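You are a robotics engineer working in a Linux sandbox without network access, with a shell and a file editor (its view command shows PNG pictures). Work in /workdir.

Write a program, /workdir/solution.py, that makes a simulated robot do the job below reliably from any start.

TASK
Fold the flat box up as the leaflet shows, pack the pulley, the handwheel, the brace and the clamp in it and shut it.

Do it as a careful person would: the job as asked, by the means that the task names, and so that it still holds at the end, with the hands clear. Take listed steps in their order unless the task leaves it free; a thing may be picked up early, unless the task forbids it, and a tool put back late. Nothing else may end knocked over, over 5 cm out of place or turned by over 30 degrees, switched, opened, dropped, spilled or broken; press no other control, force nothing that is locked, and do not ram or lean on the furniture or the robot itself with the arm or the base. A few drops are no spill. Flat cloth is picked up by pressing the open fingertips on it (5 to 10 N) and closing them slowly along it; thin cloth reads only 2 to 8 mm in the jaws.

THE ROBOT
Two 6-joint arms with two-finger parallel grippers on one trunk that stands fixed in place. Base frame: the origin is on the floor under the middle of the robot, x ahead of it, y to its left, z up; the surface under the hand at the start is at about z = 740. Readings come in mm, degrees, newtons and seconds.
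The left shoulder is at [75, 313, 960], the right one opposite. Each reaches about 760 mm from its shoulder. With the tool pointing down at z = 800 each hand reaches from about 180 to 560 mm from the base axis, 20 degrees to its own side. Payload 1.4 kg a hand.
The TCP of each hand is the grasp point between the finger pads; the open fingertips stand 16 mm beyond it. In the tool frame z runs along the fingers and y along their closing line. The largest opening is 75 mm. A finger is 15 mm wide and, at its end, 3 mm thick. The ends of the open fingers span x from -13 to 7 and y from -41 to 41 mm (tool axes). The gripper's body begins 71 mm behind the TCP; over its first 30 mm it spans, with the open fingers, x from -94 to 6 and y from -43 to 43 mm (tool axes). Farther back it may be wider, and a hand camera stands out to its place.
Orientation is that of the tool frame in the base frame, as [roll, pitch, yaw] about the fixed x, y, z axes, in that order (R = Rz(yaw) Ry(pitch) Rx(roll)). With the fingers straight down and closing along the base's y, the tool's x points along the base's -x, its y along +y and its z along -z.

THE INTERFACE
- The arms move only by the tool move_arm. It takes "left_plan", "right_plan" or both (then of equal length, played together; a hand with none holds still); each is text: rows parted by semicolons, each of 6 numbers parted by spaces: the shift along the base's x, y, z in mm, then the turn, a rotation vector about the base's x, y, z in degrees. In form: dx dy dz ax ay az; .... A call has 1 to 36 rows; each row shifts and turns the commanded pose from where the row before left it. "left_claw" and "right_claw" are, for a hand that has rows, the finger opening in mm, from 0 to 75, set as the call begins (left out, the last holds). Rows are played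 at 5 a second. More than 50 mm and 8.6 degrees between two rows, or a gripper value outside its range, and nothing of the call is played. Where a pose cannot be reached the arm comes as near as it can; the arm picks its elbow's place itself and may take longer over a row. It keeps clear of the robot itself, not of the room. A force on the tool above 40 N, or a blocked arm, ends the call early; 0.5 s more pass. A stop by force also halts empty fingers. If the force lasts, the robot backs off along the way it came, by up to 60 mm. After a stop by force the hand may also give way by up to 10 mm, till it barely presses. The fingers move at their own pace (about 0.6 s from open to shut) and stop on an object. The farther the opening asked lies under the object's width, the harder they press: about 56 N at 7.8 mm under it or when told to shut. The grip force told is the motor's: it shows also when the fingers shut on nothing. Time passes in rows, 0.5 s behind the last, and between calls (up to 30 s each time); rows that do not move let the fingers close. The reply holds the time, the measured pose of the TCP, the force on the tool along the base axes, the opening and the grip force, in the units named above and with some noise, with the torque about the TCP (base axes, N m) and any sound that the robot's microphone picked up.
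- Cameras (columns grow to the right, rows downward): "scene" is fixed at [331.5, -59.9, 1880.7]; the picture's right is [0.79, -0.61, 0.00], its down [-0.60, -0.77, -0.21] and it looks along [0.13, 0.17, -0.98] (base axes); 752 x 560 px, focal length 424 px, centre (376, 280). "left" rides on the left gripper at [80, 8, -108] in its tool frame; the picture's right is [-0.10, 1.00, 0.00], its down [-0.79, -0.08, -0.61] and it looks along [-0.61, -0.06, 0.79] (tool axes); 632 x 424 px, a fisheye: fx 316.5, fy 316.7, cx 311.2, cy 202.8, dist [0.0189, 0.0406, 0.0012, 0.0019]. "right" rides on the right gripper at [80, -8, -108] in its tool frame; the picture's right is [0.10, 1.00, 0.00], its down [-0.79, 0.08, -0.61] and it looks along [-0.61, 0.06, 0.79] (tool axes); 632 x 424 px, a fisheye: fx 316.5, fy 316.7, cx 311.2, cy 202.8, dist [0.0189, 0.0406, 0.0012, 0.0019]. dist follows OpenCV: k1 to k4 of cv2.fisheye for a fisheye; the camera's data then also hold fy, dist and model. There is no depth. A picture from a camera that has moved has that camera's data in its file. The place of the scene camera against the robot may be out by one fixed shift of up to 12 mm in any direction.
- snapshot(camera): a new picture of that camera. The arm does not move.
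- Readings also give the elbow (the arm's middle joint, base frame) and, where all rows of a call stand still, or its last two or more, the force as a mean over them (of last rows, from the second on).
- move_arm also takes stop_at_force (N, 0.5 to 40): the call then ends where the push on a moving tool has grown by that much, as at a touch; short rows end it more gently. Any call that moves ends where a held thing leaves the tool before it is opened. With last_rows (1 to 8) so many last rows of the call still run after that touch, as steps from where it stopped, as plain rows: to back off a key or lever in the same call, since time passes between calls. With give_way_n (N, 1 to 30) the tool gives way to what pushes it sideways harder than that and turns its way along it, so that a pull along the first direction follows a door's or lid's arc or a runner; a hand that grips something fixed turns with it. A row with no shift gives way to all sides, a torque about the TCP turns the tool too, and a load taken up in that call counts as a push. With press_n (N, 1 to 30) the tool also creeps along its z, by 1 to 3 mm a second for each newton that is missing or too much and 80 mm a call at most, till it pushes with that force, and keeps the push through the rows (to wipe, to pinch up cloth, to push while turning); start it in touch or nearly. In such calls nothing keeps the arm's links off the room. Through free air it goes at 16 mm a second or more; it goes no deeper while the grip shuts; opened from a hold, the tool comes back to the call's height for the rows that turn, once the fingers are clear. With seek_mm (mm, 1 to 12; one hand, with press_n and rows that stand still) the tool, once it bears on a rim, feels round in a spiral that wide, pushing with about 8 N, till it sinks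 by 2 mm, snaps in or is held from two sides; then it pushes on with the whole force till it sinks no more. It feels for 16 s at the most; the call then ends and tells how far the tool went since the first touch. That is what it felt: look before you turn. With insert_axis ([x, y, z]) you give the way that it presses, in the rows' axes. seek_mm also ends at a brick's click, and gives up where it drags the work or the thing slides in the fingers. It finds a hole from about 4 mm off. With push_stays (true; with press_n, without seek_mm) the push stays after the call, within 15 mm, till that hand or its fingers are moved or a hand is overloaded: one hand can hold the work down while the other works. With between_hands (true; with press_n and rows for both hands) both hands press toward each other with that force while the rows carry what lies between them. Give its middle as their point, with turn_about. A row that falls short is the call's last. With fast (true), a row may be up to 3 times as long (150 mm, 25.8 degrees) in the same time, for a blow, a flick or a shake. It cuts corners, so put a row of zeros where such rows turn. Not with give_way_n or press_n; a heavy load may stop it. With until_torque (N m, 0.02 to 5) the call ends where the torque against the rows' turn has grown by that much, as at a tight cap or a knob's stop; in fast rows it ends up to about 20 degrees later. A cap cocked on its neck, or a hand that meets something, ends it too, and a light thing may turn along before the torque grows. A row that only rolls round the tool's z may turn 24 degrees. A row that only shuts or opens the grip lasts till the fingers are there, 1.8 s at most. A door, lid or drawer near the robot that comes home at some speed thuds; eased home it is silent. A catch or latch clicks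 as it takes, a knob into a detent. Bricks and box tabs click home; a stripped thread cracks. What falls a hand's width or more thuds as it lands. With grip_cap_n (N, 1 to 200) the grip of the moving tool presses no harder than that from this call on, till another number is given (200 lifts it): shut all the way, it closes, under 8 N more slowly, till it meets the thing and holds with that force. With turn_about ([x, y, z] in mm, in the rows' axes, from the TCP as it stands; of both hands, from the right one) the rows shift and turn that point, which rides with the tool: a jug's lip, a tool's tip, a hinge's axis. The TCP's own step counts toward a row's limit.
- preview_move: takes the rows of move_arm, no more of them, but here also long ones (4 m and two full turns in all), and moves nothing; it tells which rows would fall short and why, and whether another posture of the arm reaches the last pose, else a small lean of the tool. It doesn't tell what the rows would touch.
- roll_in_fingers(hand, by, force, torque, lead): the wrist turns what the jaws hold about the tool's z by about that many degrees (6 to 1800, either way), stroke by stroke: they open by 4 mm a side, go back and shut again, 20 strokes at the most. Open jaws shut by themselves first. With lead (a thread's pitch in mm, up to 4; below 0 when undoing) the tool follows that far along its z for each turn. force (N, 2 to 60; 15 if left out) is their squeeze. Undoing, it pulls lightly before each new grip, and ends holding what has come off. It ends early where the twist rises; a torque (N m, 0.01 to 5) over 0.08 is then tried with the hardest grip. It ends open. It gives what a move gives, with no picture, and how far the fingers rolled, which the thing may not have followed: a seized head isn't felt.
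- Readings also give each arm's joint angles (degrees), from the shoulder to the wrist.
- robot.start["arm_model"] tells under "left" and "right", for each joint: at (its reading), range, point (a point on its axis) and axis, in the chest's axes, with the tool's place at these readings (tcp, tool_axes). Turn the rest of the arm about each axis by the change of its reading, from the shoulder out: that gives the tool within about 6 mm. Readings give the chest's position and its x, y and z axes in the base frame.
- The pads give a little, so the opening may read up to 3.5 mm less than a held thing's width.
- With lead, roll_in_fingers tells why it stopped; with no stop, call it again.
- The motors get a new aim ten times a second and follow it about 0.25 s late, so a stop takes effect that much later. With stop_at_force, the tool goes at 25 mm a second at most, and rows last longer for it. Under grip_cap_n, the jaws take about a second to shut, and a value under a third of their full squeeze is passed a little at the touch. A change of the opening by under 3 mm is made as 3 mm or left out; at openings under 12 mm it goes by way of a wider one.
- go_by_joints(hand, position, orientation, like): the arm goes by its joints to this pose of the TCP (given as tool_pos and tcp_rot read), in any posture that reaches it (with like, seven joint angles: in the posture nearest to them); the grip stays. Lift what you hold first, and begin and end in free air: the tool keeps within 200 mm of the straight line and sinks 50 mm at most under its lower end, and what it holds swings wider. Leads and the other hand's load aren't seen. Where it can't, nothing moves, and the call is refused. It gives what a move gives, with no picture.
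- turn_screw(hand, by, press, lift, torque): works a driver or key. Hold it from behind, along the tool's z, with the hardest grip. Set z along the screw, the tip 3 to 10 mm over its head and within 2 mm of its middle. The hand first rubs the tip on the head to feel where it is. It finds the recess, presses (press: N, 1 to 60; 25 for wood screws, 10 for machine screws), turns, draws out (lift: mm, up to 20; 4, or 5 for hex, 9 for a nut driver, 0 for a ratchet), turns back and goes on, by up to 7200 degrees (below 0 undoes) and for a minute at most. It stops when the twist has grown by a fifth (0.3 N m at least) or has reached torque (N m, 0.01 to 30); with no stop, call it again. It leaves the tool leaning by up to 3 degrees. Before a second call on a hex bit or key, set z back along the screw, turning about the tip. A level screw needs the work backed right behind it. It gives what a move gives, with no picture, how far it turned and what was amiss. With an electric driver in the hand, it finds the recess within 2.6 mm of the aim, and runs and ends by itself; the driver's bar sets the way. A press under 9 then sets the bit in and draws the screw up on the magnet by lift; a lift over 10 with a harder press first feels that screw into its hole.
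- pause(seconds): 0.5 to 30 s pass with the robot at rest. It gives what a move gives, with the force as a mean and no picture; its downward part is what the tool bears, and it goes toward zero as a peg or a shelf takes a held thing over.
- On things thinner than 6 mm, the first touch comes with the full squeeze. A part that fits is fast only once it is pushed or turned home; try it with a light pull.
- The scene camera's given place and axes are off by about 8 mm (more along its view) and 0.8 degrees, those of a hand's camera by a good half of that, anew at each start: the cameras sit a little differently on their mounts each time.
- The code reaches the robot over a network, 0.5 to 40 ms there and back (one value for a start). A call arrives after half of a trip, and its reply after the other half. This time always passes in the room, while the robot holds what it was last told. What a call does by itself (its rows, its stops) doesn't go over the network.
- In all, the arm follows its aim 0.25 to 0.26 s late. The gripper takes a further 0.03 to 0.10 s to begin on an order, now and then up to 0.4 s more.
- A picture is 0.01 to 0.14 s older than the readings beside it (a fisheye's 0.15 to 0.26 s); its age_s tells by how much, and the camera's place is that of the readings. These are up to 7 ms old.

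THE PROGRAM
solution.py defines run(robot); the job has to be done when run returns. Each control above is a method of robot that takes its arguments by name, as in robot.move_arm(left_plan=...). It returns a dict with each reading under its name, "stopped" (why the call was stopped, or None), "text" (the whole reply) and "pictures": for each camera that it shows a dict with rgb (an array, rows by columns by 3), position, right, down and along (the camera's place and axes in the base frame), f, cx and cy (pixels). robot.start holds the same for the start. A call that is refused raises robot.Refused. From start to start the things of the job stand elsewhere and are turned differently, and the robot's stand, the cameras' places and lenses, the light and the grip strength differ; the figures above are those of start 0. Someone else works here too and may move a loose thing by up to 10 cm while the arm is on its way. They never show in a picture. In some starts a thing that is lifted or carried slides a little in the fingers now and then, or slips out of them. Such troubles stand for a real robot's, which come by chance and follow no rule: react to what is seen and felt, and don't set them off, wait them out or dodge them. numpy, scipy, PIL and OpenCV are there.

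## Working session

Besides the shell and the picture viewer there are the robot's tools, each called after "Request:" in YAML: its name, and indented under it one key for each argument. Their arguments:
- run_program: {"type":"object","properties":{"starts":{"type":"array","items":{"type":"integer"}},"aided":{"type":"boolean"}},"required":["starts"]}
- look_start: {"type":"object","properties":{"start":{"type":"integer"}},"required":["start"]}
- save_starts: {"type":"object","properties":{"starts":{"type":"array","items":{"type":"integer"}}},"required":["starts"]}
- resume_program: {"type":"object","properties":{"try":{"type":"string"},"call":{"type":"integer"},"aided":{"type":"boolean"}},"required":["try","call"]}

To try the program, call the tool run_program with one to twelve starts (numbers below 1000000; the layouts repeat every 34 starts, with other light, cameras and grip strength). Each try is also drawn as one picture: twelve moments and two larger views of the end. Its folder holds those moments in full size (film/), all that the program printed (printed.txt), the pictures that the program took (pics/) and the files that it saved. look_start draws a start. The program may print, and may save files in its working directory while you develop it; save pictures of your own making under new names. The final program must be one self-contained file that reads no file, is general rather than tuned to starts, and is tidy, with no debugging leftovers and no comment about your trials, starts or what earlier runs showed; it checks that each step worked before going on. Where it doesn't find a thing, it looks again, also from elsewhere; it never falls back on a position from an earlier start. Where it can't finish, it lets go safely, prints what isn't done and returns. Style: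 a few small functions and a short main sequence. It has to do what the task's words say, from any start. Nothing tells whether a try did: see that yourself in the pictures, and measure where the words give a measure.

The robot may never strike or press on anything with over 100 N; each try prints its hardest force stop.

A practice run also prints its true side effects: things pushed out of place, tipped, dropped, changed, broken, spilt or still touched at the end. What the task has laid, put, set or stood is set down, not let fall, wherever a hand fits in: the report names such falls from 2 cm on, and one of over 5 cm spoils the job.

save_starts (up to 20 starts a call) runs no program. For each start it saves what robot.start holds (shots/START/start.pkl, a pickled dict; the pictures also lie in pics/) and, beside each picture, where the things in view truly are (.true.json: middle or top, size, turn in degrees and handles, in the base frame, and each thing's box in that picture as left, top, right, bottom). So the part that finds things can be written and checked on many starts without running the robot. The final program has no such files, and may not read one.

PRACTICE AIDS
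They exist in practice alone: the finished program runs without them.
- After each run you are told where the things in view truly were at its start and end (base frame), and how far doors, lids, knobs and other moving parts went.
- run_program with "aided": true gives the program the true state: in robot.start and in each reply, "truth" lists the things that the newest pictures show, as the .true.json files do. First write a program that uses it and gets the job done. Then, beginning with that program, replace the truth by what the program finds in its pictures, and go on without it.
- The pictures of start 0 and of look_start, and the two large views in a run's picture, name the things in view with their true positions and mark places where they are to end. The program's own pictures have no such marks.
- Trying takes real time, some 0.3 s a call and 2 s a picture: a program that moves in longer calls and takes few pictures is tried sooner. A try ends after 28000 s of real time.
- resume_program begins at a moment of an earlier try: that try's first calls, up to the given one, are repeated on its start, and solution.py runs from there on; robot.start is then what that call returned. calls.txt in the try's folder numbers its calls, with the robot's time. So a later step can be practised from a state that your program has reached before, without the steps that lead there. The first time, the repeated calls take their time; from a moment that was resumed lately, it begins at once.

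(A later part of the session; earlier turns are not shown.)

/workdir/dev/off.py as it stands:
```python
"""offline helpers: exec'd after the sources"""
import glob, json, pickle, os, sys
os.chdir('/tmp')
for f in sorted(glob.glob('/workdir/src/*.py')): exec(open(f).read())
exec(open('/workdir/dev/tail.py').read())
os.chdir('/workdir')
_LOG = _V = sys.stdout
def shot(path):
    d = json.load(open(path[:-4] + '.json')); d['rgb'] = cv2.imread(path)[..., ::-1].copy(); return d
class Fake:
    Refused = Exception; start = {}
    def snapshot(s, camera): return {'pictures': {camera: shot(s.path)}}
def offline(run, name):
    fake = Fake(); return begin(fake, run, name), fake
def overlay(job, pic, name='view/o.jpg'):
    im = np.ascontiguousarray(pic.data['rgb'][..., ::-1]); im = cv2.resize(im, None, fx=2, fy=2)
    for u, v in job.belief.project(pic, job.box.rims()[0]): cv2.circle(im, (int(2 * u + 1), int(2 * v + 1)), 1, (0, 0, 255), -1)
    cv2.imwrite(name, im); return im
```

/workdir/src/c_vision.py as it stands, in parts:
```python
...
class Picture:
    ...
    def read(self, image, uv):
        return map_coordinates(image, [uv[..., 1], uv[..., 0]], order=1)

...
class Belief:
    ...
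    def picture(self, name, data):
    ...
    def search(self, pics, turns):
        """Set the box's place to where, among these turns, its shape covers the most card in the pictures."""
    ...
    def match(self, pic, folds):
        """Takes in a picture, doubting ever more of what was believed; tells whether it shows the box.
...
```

```bash
cd /workdir; echo 60; awk '$1>=36 && $1<=56' runs/105_start60/moves.txt | cut -c1-230; echo 40;  awk '$1>=166 && $1<=182' runs/105_start40/moves.txt | cut -c1-230; echo 35; awk '$1>=276 && $1<=286' runs/105_start35/moves.txt | cut -c1-200
```

```text
60
36 stroke l [-116   48   10] F [-2 -6 -9] w 0.0 g 44   
36 stroke r [111 115   5] F [  1  -1 -10] w 0.0 g 43   
36 
37 stroke l [-115   32   60] F [-1  9  0] w 0.0 g 43   
37 stroke r [115 108  62] F [ 0 -1  2] w 0.0 g 43   
38 spin l [-436 -569  175] F [2 1 0] w 0.0 g 43   
39 spin r [243 175 186] F [1 1 0] w 0.0 g 44   
40 slide [ 163.8 -259.1  212.4] [ 201.3 -318.2] [ 343. -200.  180.] [ 331. -185. -171.]
41 stroke r [  2  88 114] F [-1  0  1] w 66.3 g 0 stopped in row 9 (right hand): the arm was blocked (arm near the robot  
41 MISHAP calibrate left the right hand has met something  [ 331.3 -185.1 -171.3]
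42 withdraw r [ -2 107 179] F [0 0 2] w 75.1 g 0   
43 withdraw r [ 60 252 186] F [ 0  0 -2] w 75.1 g 0   
44 slide [ 164.  -259.3  212.5] [ 201.5 -318.3] [ 343. -200.  180.] [ 331. -185. -171.]
45 stroke r [  1  54 109] F [ 2 -1  1] w 66.0 g 0  ["right hand out of reach, approached as far as the arm can: row 8 (row 8: the arm would meet the robot's body; "] 
46 stroke r [  0  48 109] F [ 0 -2  0] w 66.0 g 0  ["right hand out of reach, approached as far as the arm can: row 2 (row 2: the arm would meet the robot's body; "] 
46 MISHAP calibrate left the right hand does not get through  [ 331.3 -185.1 -171.3]
47 withdraw r [ -6  67 174] F [1 0 1] w 75.1 g 0   
48 withdraw r [ 60 249 187] F [ 0 -2 -1] w 75.1 g 0   
49 slide [ 166.1 -260.3  212.8] [ 204.1 -319.1] [ 343. -200.  180.] [ 331. -185. -171.]
50 stroke r [ -1  48 110] F [ 1 -2  0] w 66.0 g 0  ["right hand out of reach, approached as far as the arm can: row 8 (row 8: the arm would meet the robot's body; "] 
51 stroke r [  0  43 108] F [-2  1 -1] w 66.0 g 0  ["right hand out of reach, approached as far as the arm can: row 2 (row 2: the arm would meet the robot's body; "] 
51 MISHAP calibrate left the right hand does not get through  [ 331.3 -185.1 -171.3]
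52 withdraw r [ -6  64 171] F [0 0 1] w 75.1 g 0   
53 withdraw r [ 61 251 185] F [ 1  0 -2] w 75.1 g 0   
54 slide [ 167.1 -261.4  213. ] [ 205.2 -320.1] [ 343. -200.  180.] [ 331. -185. -171.]
55 stroke r [ -1  46 108] F [ 1 -2  0] w 66.0 g 0  ["right hand out of reach, approached as far as the arm can: row 8 (row 8: the arm would meet the robot's body; "] 
56 stroke r [ -1  42 106] F [-2  2 -1] w 66.0 g 0  ["right hand out of reach, approached as far as the arm can: row 2 (row 2: the arm would meet the robot's body; "] 
56 MISHAP calibrate left the right hand does not get through  [ 331.3 -185.1 -171.3]
40
166 look left 0.89/0.5 [ 398.1 -228.9  179.5] err [ 7.4 -2.9  0.2] 
167 pin l [  62 -167    4] F [ -1   4 -20] w 50.4 g 0   
168 fold_ear r [-150 -133   71] F [3 1 0] w 60.1 g 0  ['right hand out of reach, approached as far as the arm can: row 21 (row 21: joint 4 at its end (1 is at the sho'] 
169 fold_ear r [-151 -134   68] F [5 1 1] w 60.1 g 0  ['right hand out of reach, approached as far as the arm can: row 5 (row 5: joint 4 at its end (1 is at the shoul'] 
169 MISHAP fold ear far front ear the right hand does not get through  [ 391.2 -228.5  179.2]
170 withdraw r [-154 -135   80] F [2 1 0] w 74.9 g 0  ['right hand out of reach, approached as far as the arm can: row 5 (row 5: joint 4 at its end (1 is at the shoul'] 
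171 withdraw l [  62 -197   61] F [ 4 -2  2] w 70.5 g 0   
172 withdraw l [ 151 -729  186] F [-1  0 -2] w 70.5 g 0   
173 withdraw r [139 282 186] F [-1  0 -1] w 74.9 g 0   
174 choose fold_ear r [0, 0, 90] -13
174 choose pin l [0, 0] 59
175 pin l [  60 -180   58] F [ 0  0 -1] w 50.4 g 0   
176 look left 0.89/0.5 [ 398.  -230.3  180. ] err [ 7.8 -2.1  0.1] 
177 pin l [  61 -167    4] F [ -3   5 -24] w 50.4 g 0   
178 fold_ear r [-156 -134   75] F [ 1  0 -1] w 60.1 g 0  ['right hand out of reach, approached as far as the arm can: row 21 (row 21: joint 4 at its end (1 is at the sho'] 
179 fold_ear r [-151 -135   67] F [-6 -2 -1] w 60.1 g 0  ['right hand out of reach, approached as far as the arm can: row 5 (row 5: joint 4 at its end (1 is at the shoul'] 
179 MISHAP fold ear far front ear the right hand does not get through  [ 391.4 -231.2  179.7]
180 withdraw r [-151 -135   78] F [2 1 1] w 74.9 g 0  ['right hand out of reach, approached as far as the arm can: row 5 (row 5: joint 4 at its end (1 is at the shoul'] 
181 withdraw l [  59 -197   61] F [ 1 -1  1] w 70.5 g 0   
182 withdraw l [ 145 -731  187] F [ 1  0 -2] w 70.5 g 0   
35
276 hold_wall l [ 50 -89  69] F [-1  2 -1] w 55.7 g 0  ["left hand out of reach, approached as far as the arm can: row 2 (row 2: the arm would meet the robot's body; s"] 
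277 hold_wall l [ 50 -89  69] F [ 1  0 -1] w 0.0 g 37  ["left hand out of reach, approached as far as the arm can: row 1 (row 1: the arm would meet the robot's body; s"] 
277 MISHAP fold wing far wing the wall is not in the fingers  [ 355.7 -140.  -179.4]
278 withdraw l [ 77 -87 128] F [0 0 2] w 20.0 g 0   
279 withdraw l [ 100 -645  185] F [ 1  1 -1] w 20.0 g 0   
280 choose hold_wall l [[50, -81], [0, -1], 1, -34] -7
281 hold_wall l [ 50 -91  78] F [-1  3 -1] w 56.0 g 0   
282 look left 0.99/0.5 [ 355.9 -144.2  180.1] err [ 0.1 -4.2 -0.5] 
283 hold_wall l [ 52 -89  69] F [-1 -1 -1] w 56.0 g 0  ["left hand out of reach, approached as far as the arm can: row 1 (row 1: the arm would meet the robot's body; s"] 
284 hold_wall l [ 52 -90  69] F [0 0 0] w 0.0 g 38  ["left hand out of reach, approached as far as the arm can: row 1 (row 1: the arm would meet the robot's body; s"] 
284 MISHAP fold wing far wing the wall is not in the fingers  [ 355.8 -140.  -179.4]
285 withdraw l [ 79 -88 129] F [ 2 -4  1] w 20.0 g 0   
286 withdraw l [  98 -647  185] F [ 2  3 -2] w 20.0 g 0   
```

```bash
cd /workdir; echo 56; awk '$1>=364 && $1<=378' runs/105_start56/moves.txt | cut -c1-330; echo 52; awk '$1>=322 && $1<=333' runs/105_start52/moves.txt | cut -c1-260; echo 67; grep -E "slide|stroke r|==" runs/105_start67/moves.txt | head -30 | cut -c1-120; awk '$1>=112 && $1<=126' runs/105_start67/moves.txt | cut -c1-150; ls runs/105_start60/pics | grep scene.png; grep -h " pin l " runs/10[45]*/moves.txt | awk '{gsub(/[\[\]]/," "); if ($10<-5) print $10}' | sort -n | uniq -c | tr '\n' ' '
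```

```text
56
364 pulley 0.88 pulley [339. 132.] 348 [354.0, 127.0, 753.0]
364 choose plan_grip l [[0, 0, 0], -15, 42, 20, 110] 7
365 take_part l [  20 -250    9] F [ 0  0 -2] w 64.0 g 0   
366 take_part l [  20 -250    9] F [ 1 -1  0] w 40.3 g 58   
367 pack l [  22 -250   62] F [1 1 3] w 40.3 g 58   
368 pack l [-42  27  69] F [-5  8  0] w 40.3 g 58   
369 look left 0.93/0.5 [ 363.2 -121.6  179.5] err [-7.  -2.2  0.3] {'back': (39, 34), 'near wing': (94, 91), 'far wing': (94, 91)}
370 set_down l [-42  29  11] F [-4  5  0] w 40.3 g 58   
370 laid 40.3 [-4.   4.6 -0.1]
371 set_down l [-42  29  11] F [ 4 -4  1] w 52.3 g 0   
372 set_down l [-21   1  29] F [-4  4  2] w 52.3 g 0 stopped in row 6 (left hand): the force on the tool passed its limit a ["left hand out of reach, approached as far as the arm can: row 6 (row 6: the arm can't take that pose from this"] 
372 MISHAP pack pulley a hand has met something  [ 370.2 -119.4  179.2]
373 withdraw l [-22  -6 102] F [-4  5  0] w 72.3 g 0   
374 withdraw l [ 138 -604  191] F [0 0 0] w 72.3 g 0   
376 find_part l [ 20 -56 131] F [-1  3  0] w 74.9 g 0   
377 pulley 0.76 pulley [ 403. -148.] 348 [416.0, -158.0, 752.0]
377 == pack pulley t=1059 [ 370.2 -119.4  179.2] {'front': 89, 'rim': 92, 'inner': 88, 'back': 34, 'lid': 12, 'flap': 58, 'near side': 90, 'far side': 89, 'near wing': 91, 'far wing': 91, 'near front ear': 90, 'far front ear': 90, 'near back ear': 91, 'far back ear': 90}
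378 find_part l [ 160 -301  126] F [-2  0  0] w 74.9 g 0   
52
322 press_rim l [  2 -38  78] F [ 2 -1  1] w 0.0 g 39   {'front': 89}
323 let_wall_go r [97 53 18] F [-1  0 -3] w 2.1 g 53   
324 let_wall_go r [98 52 87] F [-2  0  1] w 40.2 g 0   
325 roll_front r [119 295 184] F [ 1 -3 -1] w 40.2 g 0   
326 roll_front l [102 -76 131] F [-2  2 -1] w 0.0 g 38   
327 look left 0.96/0.5 [ 362.3 -201.2  180.2] err [-1.7 -5.2 -0.8] {'near back ear': (92, 89)}
327 == roll front t=883 [ 364. -196. -179.] {'front': 89, 'rim': 90, 'inner': 89, 'near side': 90, 'far side': 89, 'near front ear': 90, 'far front ear': 90, 'near back ear': 89, 'far back ear': 91}
327 choose plane r [[0, 0], [0, 1], -1, 20] -9
327 choose hold_wall l [[50, -81], [0, -1], 1, 0] 12
328 hold_wall l [ 51 -91  80] F [ 0  0 -1] w 56.3 g 0   
329 look left 0.94/0.5 [ 362.1 -201.2  180.2] err [-2.2 -5.  -0.7] {'near back ear': (92, 89)}
330 hold_wall l [ 49 -80  19] F [-4  7 -2] w 56.3 g 0   
331 hold_wall l [ 49 -79  19] F [ 4 -4 -1] w 8.6 g 53   
332 sweep_up r [-32 397  49] F [ 4 -5  1] w 0.0 g 40  ['right hand out of reach, approached as far as the arm can: row 15 (row 15: joint 4 at its end (1 is at the sho'] 
333 sweep_up r [-31 396  52] F [ 4 -7  2] w 0.0 g 40  ['right hand out of reach, approached as far as the arm can: row 6 (row 6: joint 4 at its end (1 is at the shoul'] 
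333 MISHAP raise lid the right hand does not get through  [ 364.3 -197.2 -178.5]
67
11 == survey t=26 [ 465. -278. -173.] {}
12 stroke r [ 1 35 39] F [ 1 -1  0] w 66.0 g 0   
14 stroke r [ 0 35  9] F [-1  0  0] w 66.0 g 0   
15 stroke r [130  41   4] F [-3  1 -8] w 66.0 g 0   {'far side': 2}
16 stroke r [120  43  60] F [2 1 2] w 66.0 g 0   
20 == pull clear t=47 [ 351. -298. -172.] {}
20 slide [ 336.3 -295.2  188.1] [ 346.2 -364.5] [ 313. -200.  180.] [ 351. -298. -172.]
21 stroke r [-4 35 37] F [1 0 0] w 66.0 g 0   
23 stroke r [-4 34  8] F [ 0  0 -1] w 66.0 g 0   
24 stroke r [ 96 -24   4] F [  0  -2 -11] w 66.0 g 0   
25 stroke r [ 90 -21  61] F [0 0 1] w 66.0 g 0   
27 slide [ 244.4 -253.4  187.1] [ 253.  -322.9] [ 313. -200.  180.] [ 259.8 -256.2 -172.9]
30 stroke r [  0 193  39] F [0 0 0] w 0.0 g 41   
33 stroke r [  1 191   8] F [ 0 -1 -2] w 0.0 g 40   
34 stroke r [ 47 176   6] F [-4  2 -7] w 0.0 g 41   
35 stroke r [ 34 187  56] F [ 1 -1  2] w 0.0 g 40   
38 slide [ 264.5 -259.9  180.3] [ 264.9 -329.9] [ 313. -200.  180.] [ 278.6 -260.8 -179.7]
39 stroke r [ 1 33 37] F [ 1  0 -1] w 66.1 g 0   
41 stroke r [-1 34  8] F [-1  0 -2] w 66.1 g 0   
42 stroke r [-52 -26   3] F [ -1   0 -10] w 66.0 g 0   
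43 stroke r [-50 -25  59] F [0 0 1] w 66.1 g 0   
45 slide [ 310.9 -204.   180.3] [ 311.3 -274. ] [ 313. -200.  180.] [ 325.6 -205.4 -179.7]
52 == calibrate left t=131 [ 325.6 -205.3 -179.6] {}
96 == fold side far side t=234 [ 323.7 -211.   179.4] {'far side': 83}
96 slide [ 316.6 -213.   178.7] [ 315. -283.] [ 386. -256.  180.] [ 323.7 -211.   179.4]
97 stroke r [-1 34 40] F [ 1 -1 -2] w 66.1 g 0   
99 stroke r [-1 35  8] F [-3  1 -1] w 66.1 g 0   
100 stroke r [-72  76   3] F [  5   0 -11] w 66.0 g 0   
101 stroke r [-70  75  58] F [-1 -1  2] w 66.1 g 0   
103 slide [ 376.1 -256.5  181.4] [ 377.8 -326.5] [ 386. -256.  180.] [ 383.8 -247.8 -177.9]
112 fold_side r [119  45  20] F [ 3 -1  2] w 75.0 g 0   
113 bite r [119  46   1] F [  6   0 -30] w 74.5 g 0   
114 bite r [118  46   2] F [ -2   1 -24] w 63.2 g 7   
115 bite r [114  46   7] F [ -7  -1 -17] w 58.7 g 13   {'near side': 7}
116 bite r [113  46   9] F [ -8   1 -24] w 58.0 g 10   {'near side': 15}
117 bite r [113  46  11] F [ -7  -1 -21] w 57.0 g 12   {'near side': 20}
118 bite r [114  46  14] F [ -3  -2 -14] w 50.3 g 8   {'near side': 26}
119 let_go r [129  46  18] F [1 1 2] w 75.0 g 0   {'near side': 8}
120 bite r [119  46   1] F [  4   0 -36] w 74.5 g 0   
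121 bite r [117  47   3] F [  0   0 -24] w 58.0 g 8   
122 bite r [116  47   8] F [ -7  -1 -11] w 51.9 g 7   {'near side': 16}
123 bite r [116  47   9] F [ -7   0 -18] w 49.0 g 11   {'near side': 23}
124 bite r [116  47  11] F [ -8   0 -21] w 48.6 g 9   {'near side': 28}
125 bite r [116  47  13] F [ -8   0 -16] w 44.5 g 10   {'near side': 33}
126 let_go r [136  46  14] F [  0   0 -19] w 74.1 g 0 stopped in row 7 (right hand): the force on the tool passed its limit   {'near side': 11, 'far s
126 MISHAP fold side near side a hand has met something  [ 384.4 -249.  -178.3]
000_scene.png
004_scene.png
018_scene.png
030_scene.png
055_scene.png
060_scene.png
066_scene.png
072_scene.png
078_scene.png
      1 -31       1 -30       1 -29       3 -28       6 -27      15 -26      12 -25      16 -24       7 -23       8 -22      10 -21      11 -20       8 -19       5 -18       2 -17     107  
```

View /workdir/runs/105_start67/film.png

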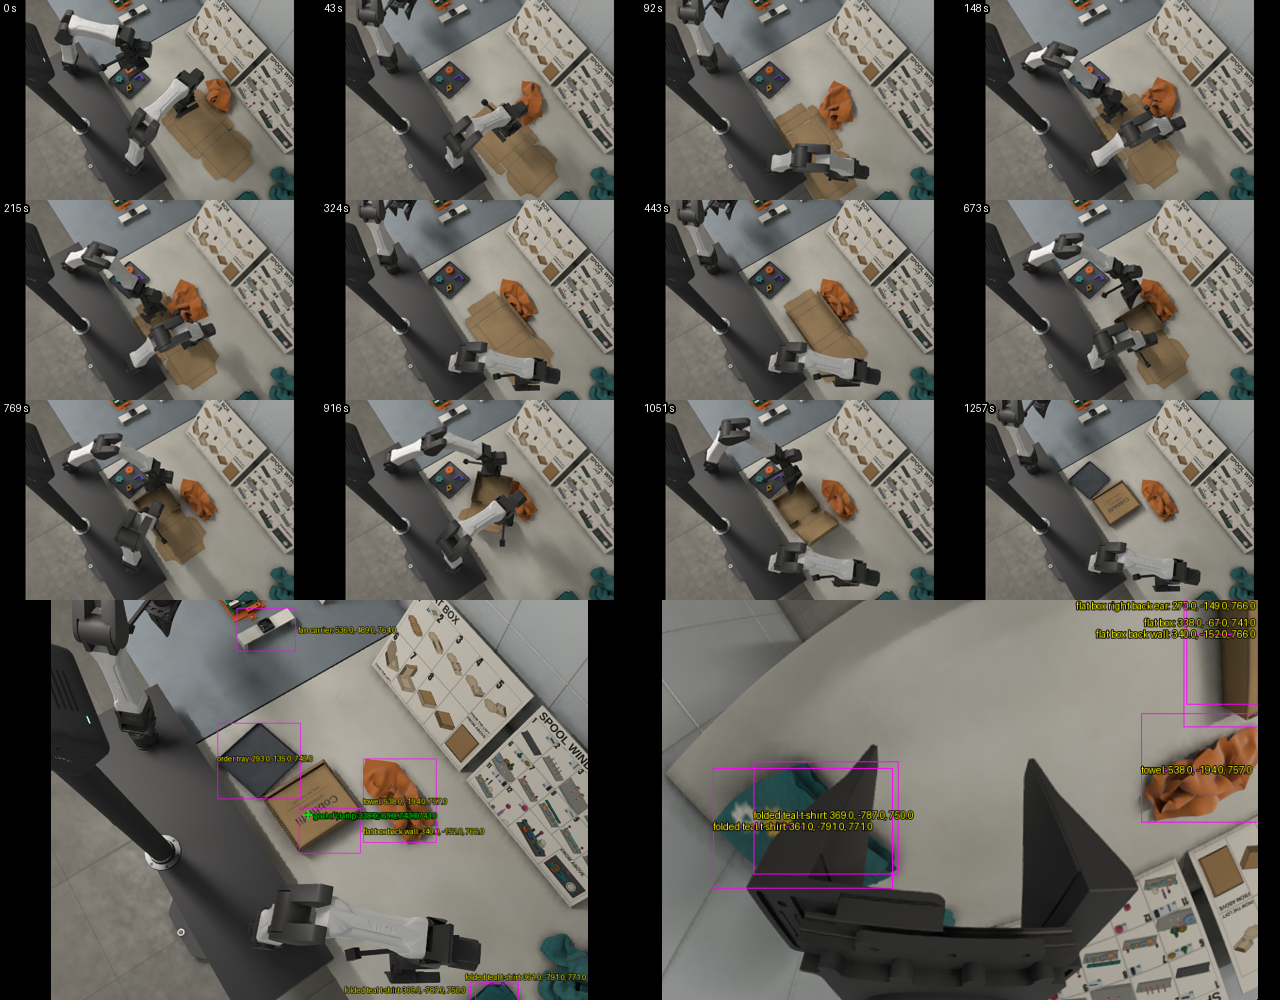

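```bash
cd /workdir; ls runs/105_start67/pics | grep png | head -14; python3 - <<'E'
import cv2,numpy as np,glob
P='runs/105_start67/pics/'
f=sorted(glob.glob(P+'*_right.png'))[1:6]+sorted(glob.glob(P+'*_scene.png'))[1:2]
ims=[cv2.resize(cv2.imread(x),(632,424)) for x in f]
for im,x in zip(ims,f): cv2.putText(im,x[-13:],(5,20),0,0.7,(0,255,255),2)
cv2.imwrite('view/t.jpg',np.vstack([np.hstack(ims[:3]),np.hstack(ims[3:6])]))
E
```

```text
000_left.png
000_right.png
000_scene.png
004_scene.png
006_right.png
009_right.png
012_right.png
015_scene.png
017_right.png
024_right.png
026_scene.png
028_right.png
034_right.png
040_right.png
```

View /workdir/view/t.jpg

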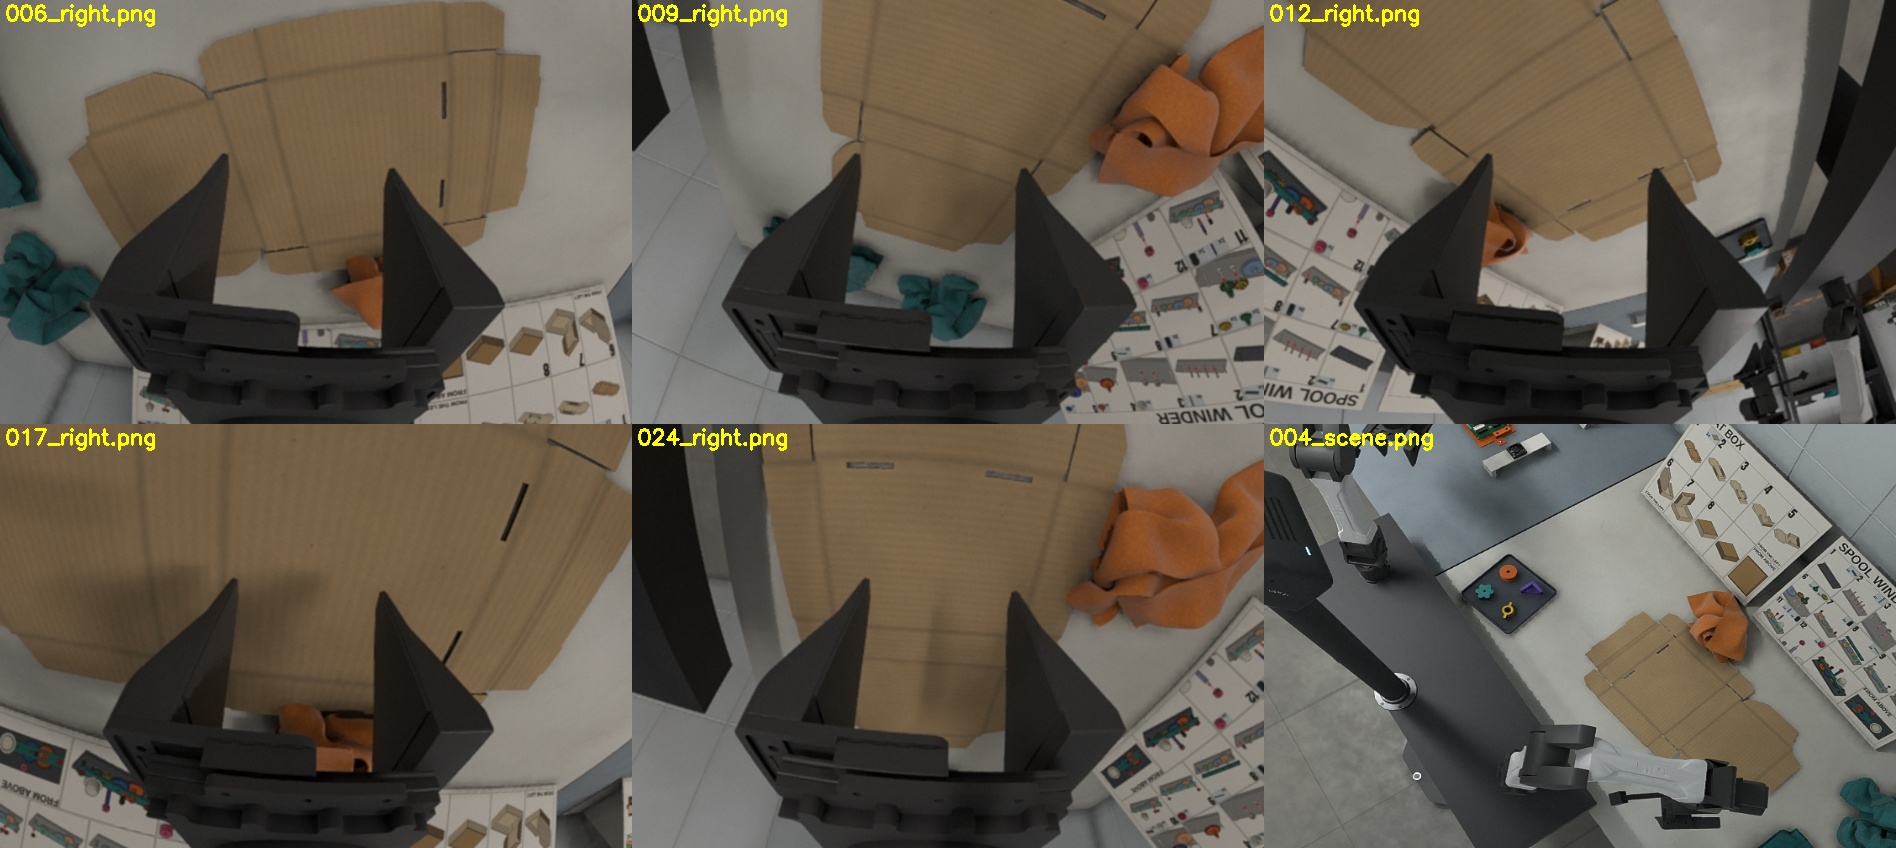

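```bash
cd /workdir; cat > /tmp/a60.py <<'E'
exec(open('/workdir/dev/off.py').read())
job,fake=offline('105_start60','pull clear')
fake.path='runs/105_start60/pics/055_scene.png'
pic=job.picture('scene')
x0,P0=job.belief.x.copy(),job.belief.P.copy()
print(job.belief.search([pic], range(0, 360, 3)), job.belief.x[:3])
print(job.belief.match(pic,{}), job.belief.told, job.belief.x[:17])
im=overlay(job,pic)
k=cv2.resize(((pic.kind+1)*127).astype(np.uint8),None,fx=2,fy=2)
cv2.imwrite('view/o.jpg',cv2.resize(np.hstack([im,np.dstack([k]*3)]),None,fx=.55,fy=.55))
E
python3 /tmp/a60.py; awk '$1>=19 && $1<=36' runs/105_start60/moves.txt | grep -E "slide|look|choose" | cut -c1-200
```

```text
0.08240015195368357 [ 164. -260.  213.]
True 0.64/None [ 163.8 -259.1  212.4   -0.1   -0.1   -0.1    0.     0.     0.1    0.     0.     0.    -0.    -0.     0.     0.    -0. ]
20 look right 1.00/0.5 [ 421.2 -202.6  224.2] err [ 4.2 -3.  -0.2] 
22 slide [ 421.2 -202.6  224.2] [ 470.  -252.8] [ 343. -200.  180.] [ 417. -200. -136.]
24 look right 0.97/0.5 [ 421.5 -202.9  224.1] err [ 4.5 -3.3 -0.2] 
29 look right 0.93/0.5 [ 304.6 -204.1  222.8] err [ 1.2 -1.3 -0.3] 
29 slide [ 304.6 -204.1  222.8] [ 352.2 -255.4] [ 343. -200.  180.] [ 303.4 -202.8 -136.9]
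30 choose spin l ['left', 20] 11
30 choose spin r ['right', 10] 11
33 look right 0.98/0.5 [ 303.8 -205.3  222.6] err [ 0.4 -2.6 -0.4] 
```

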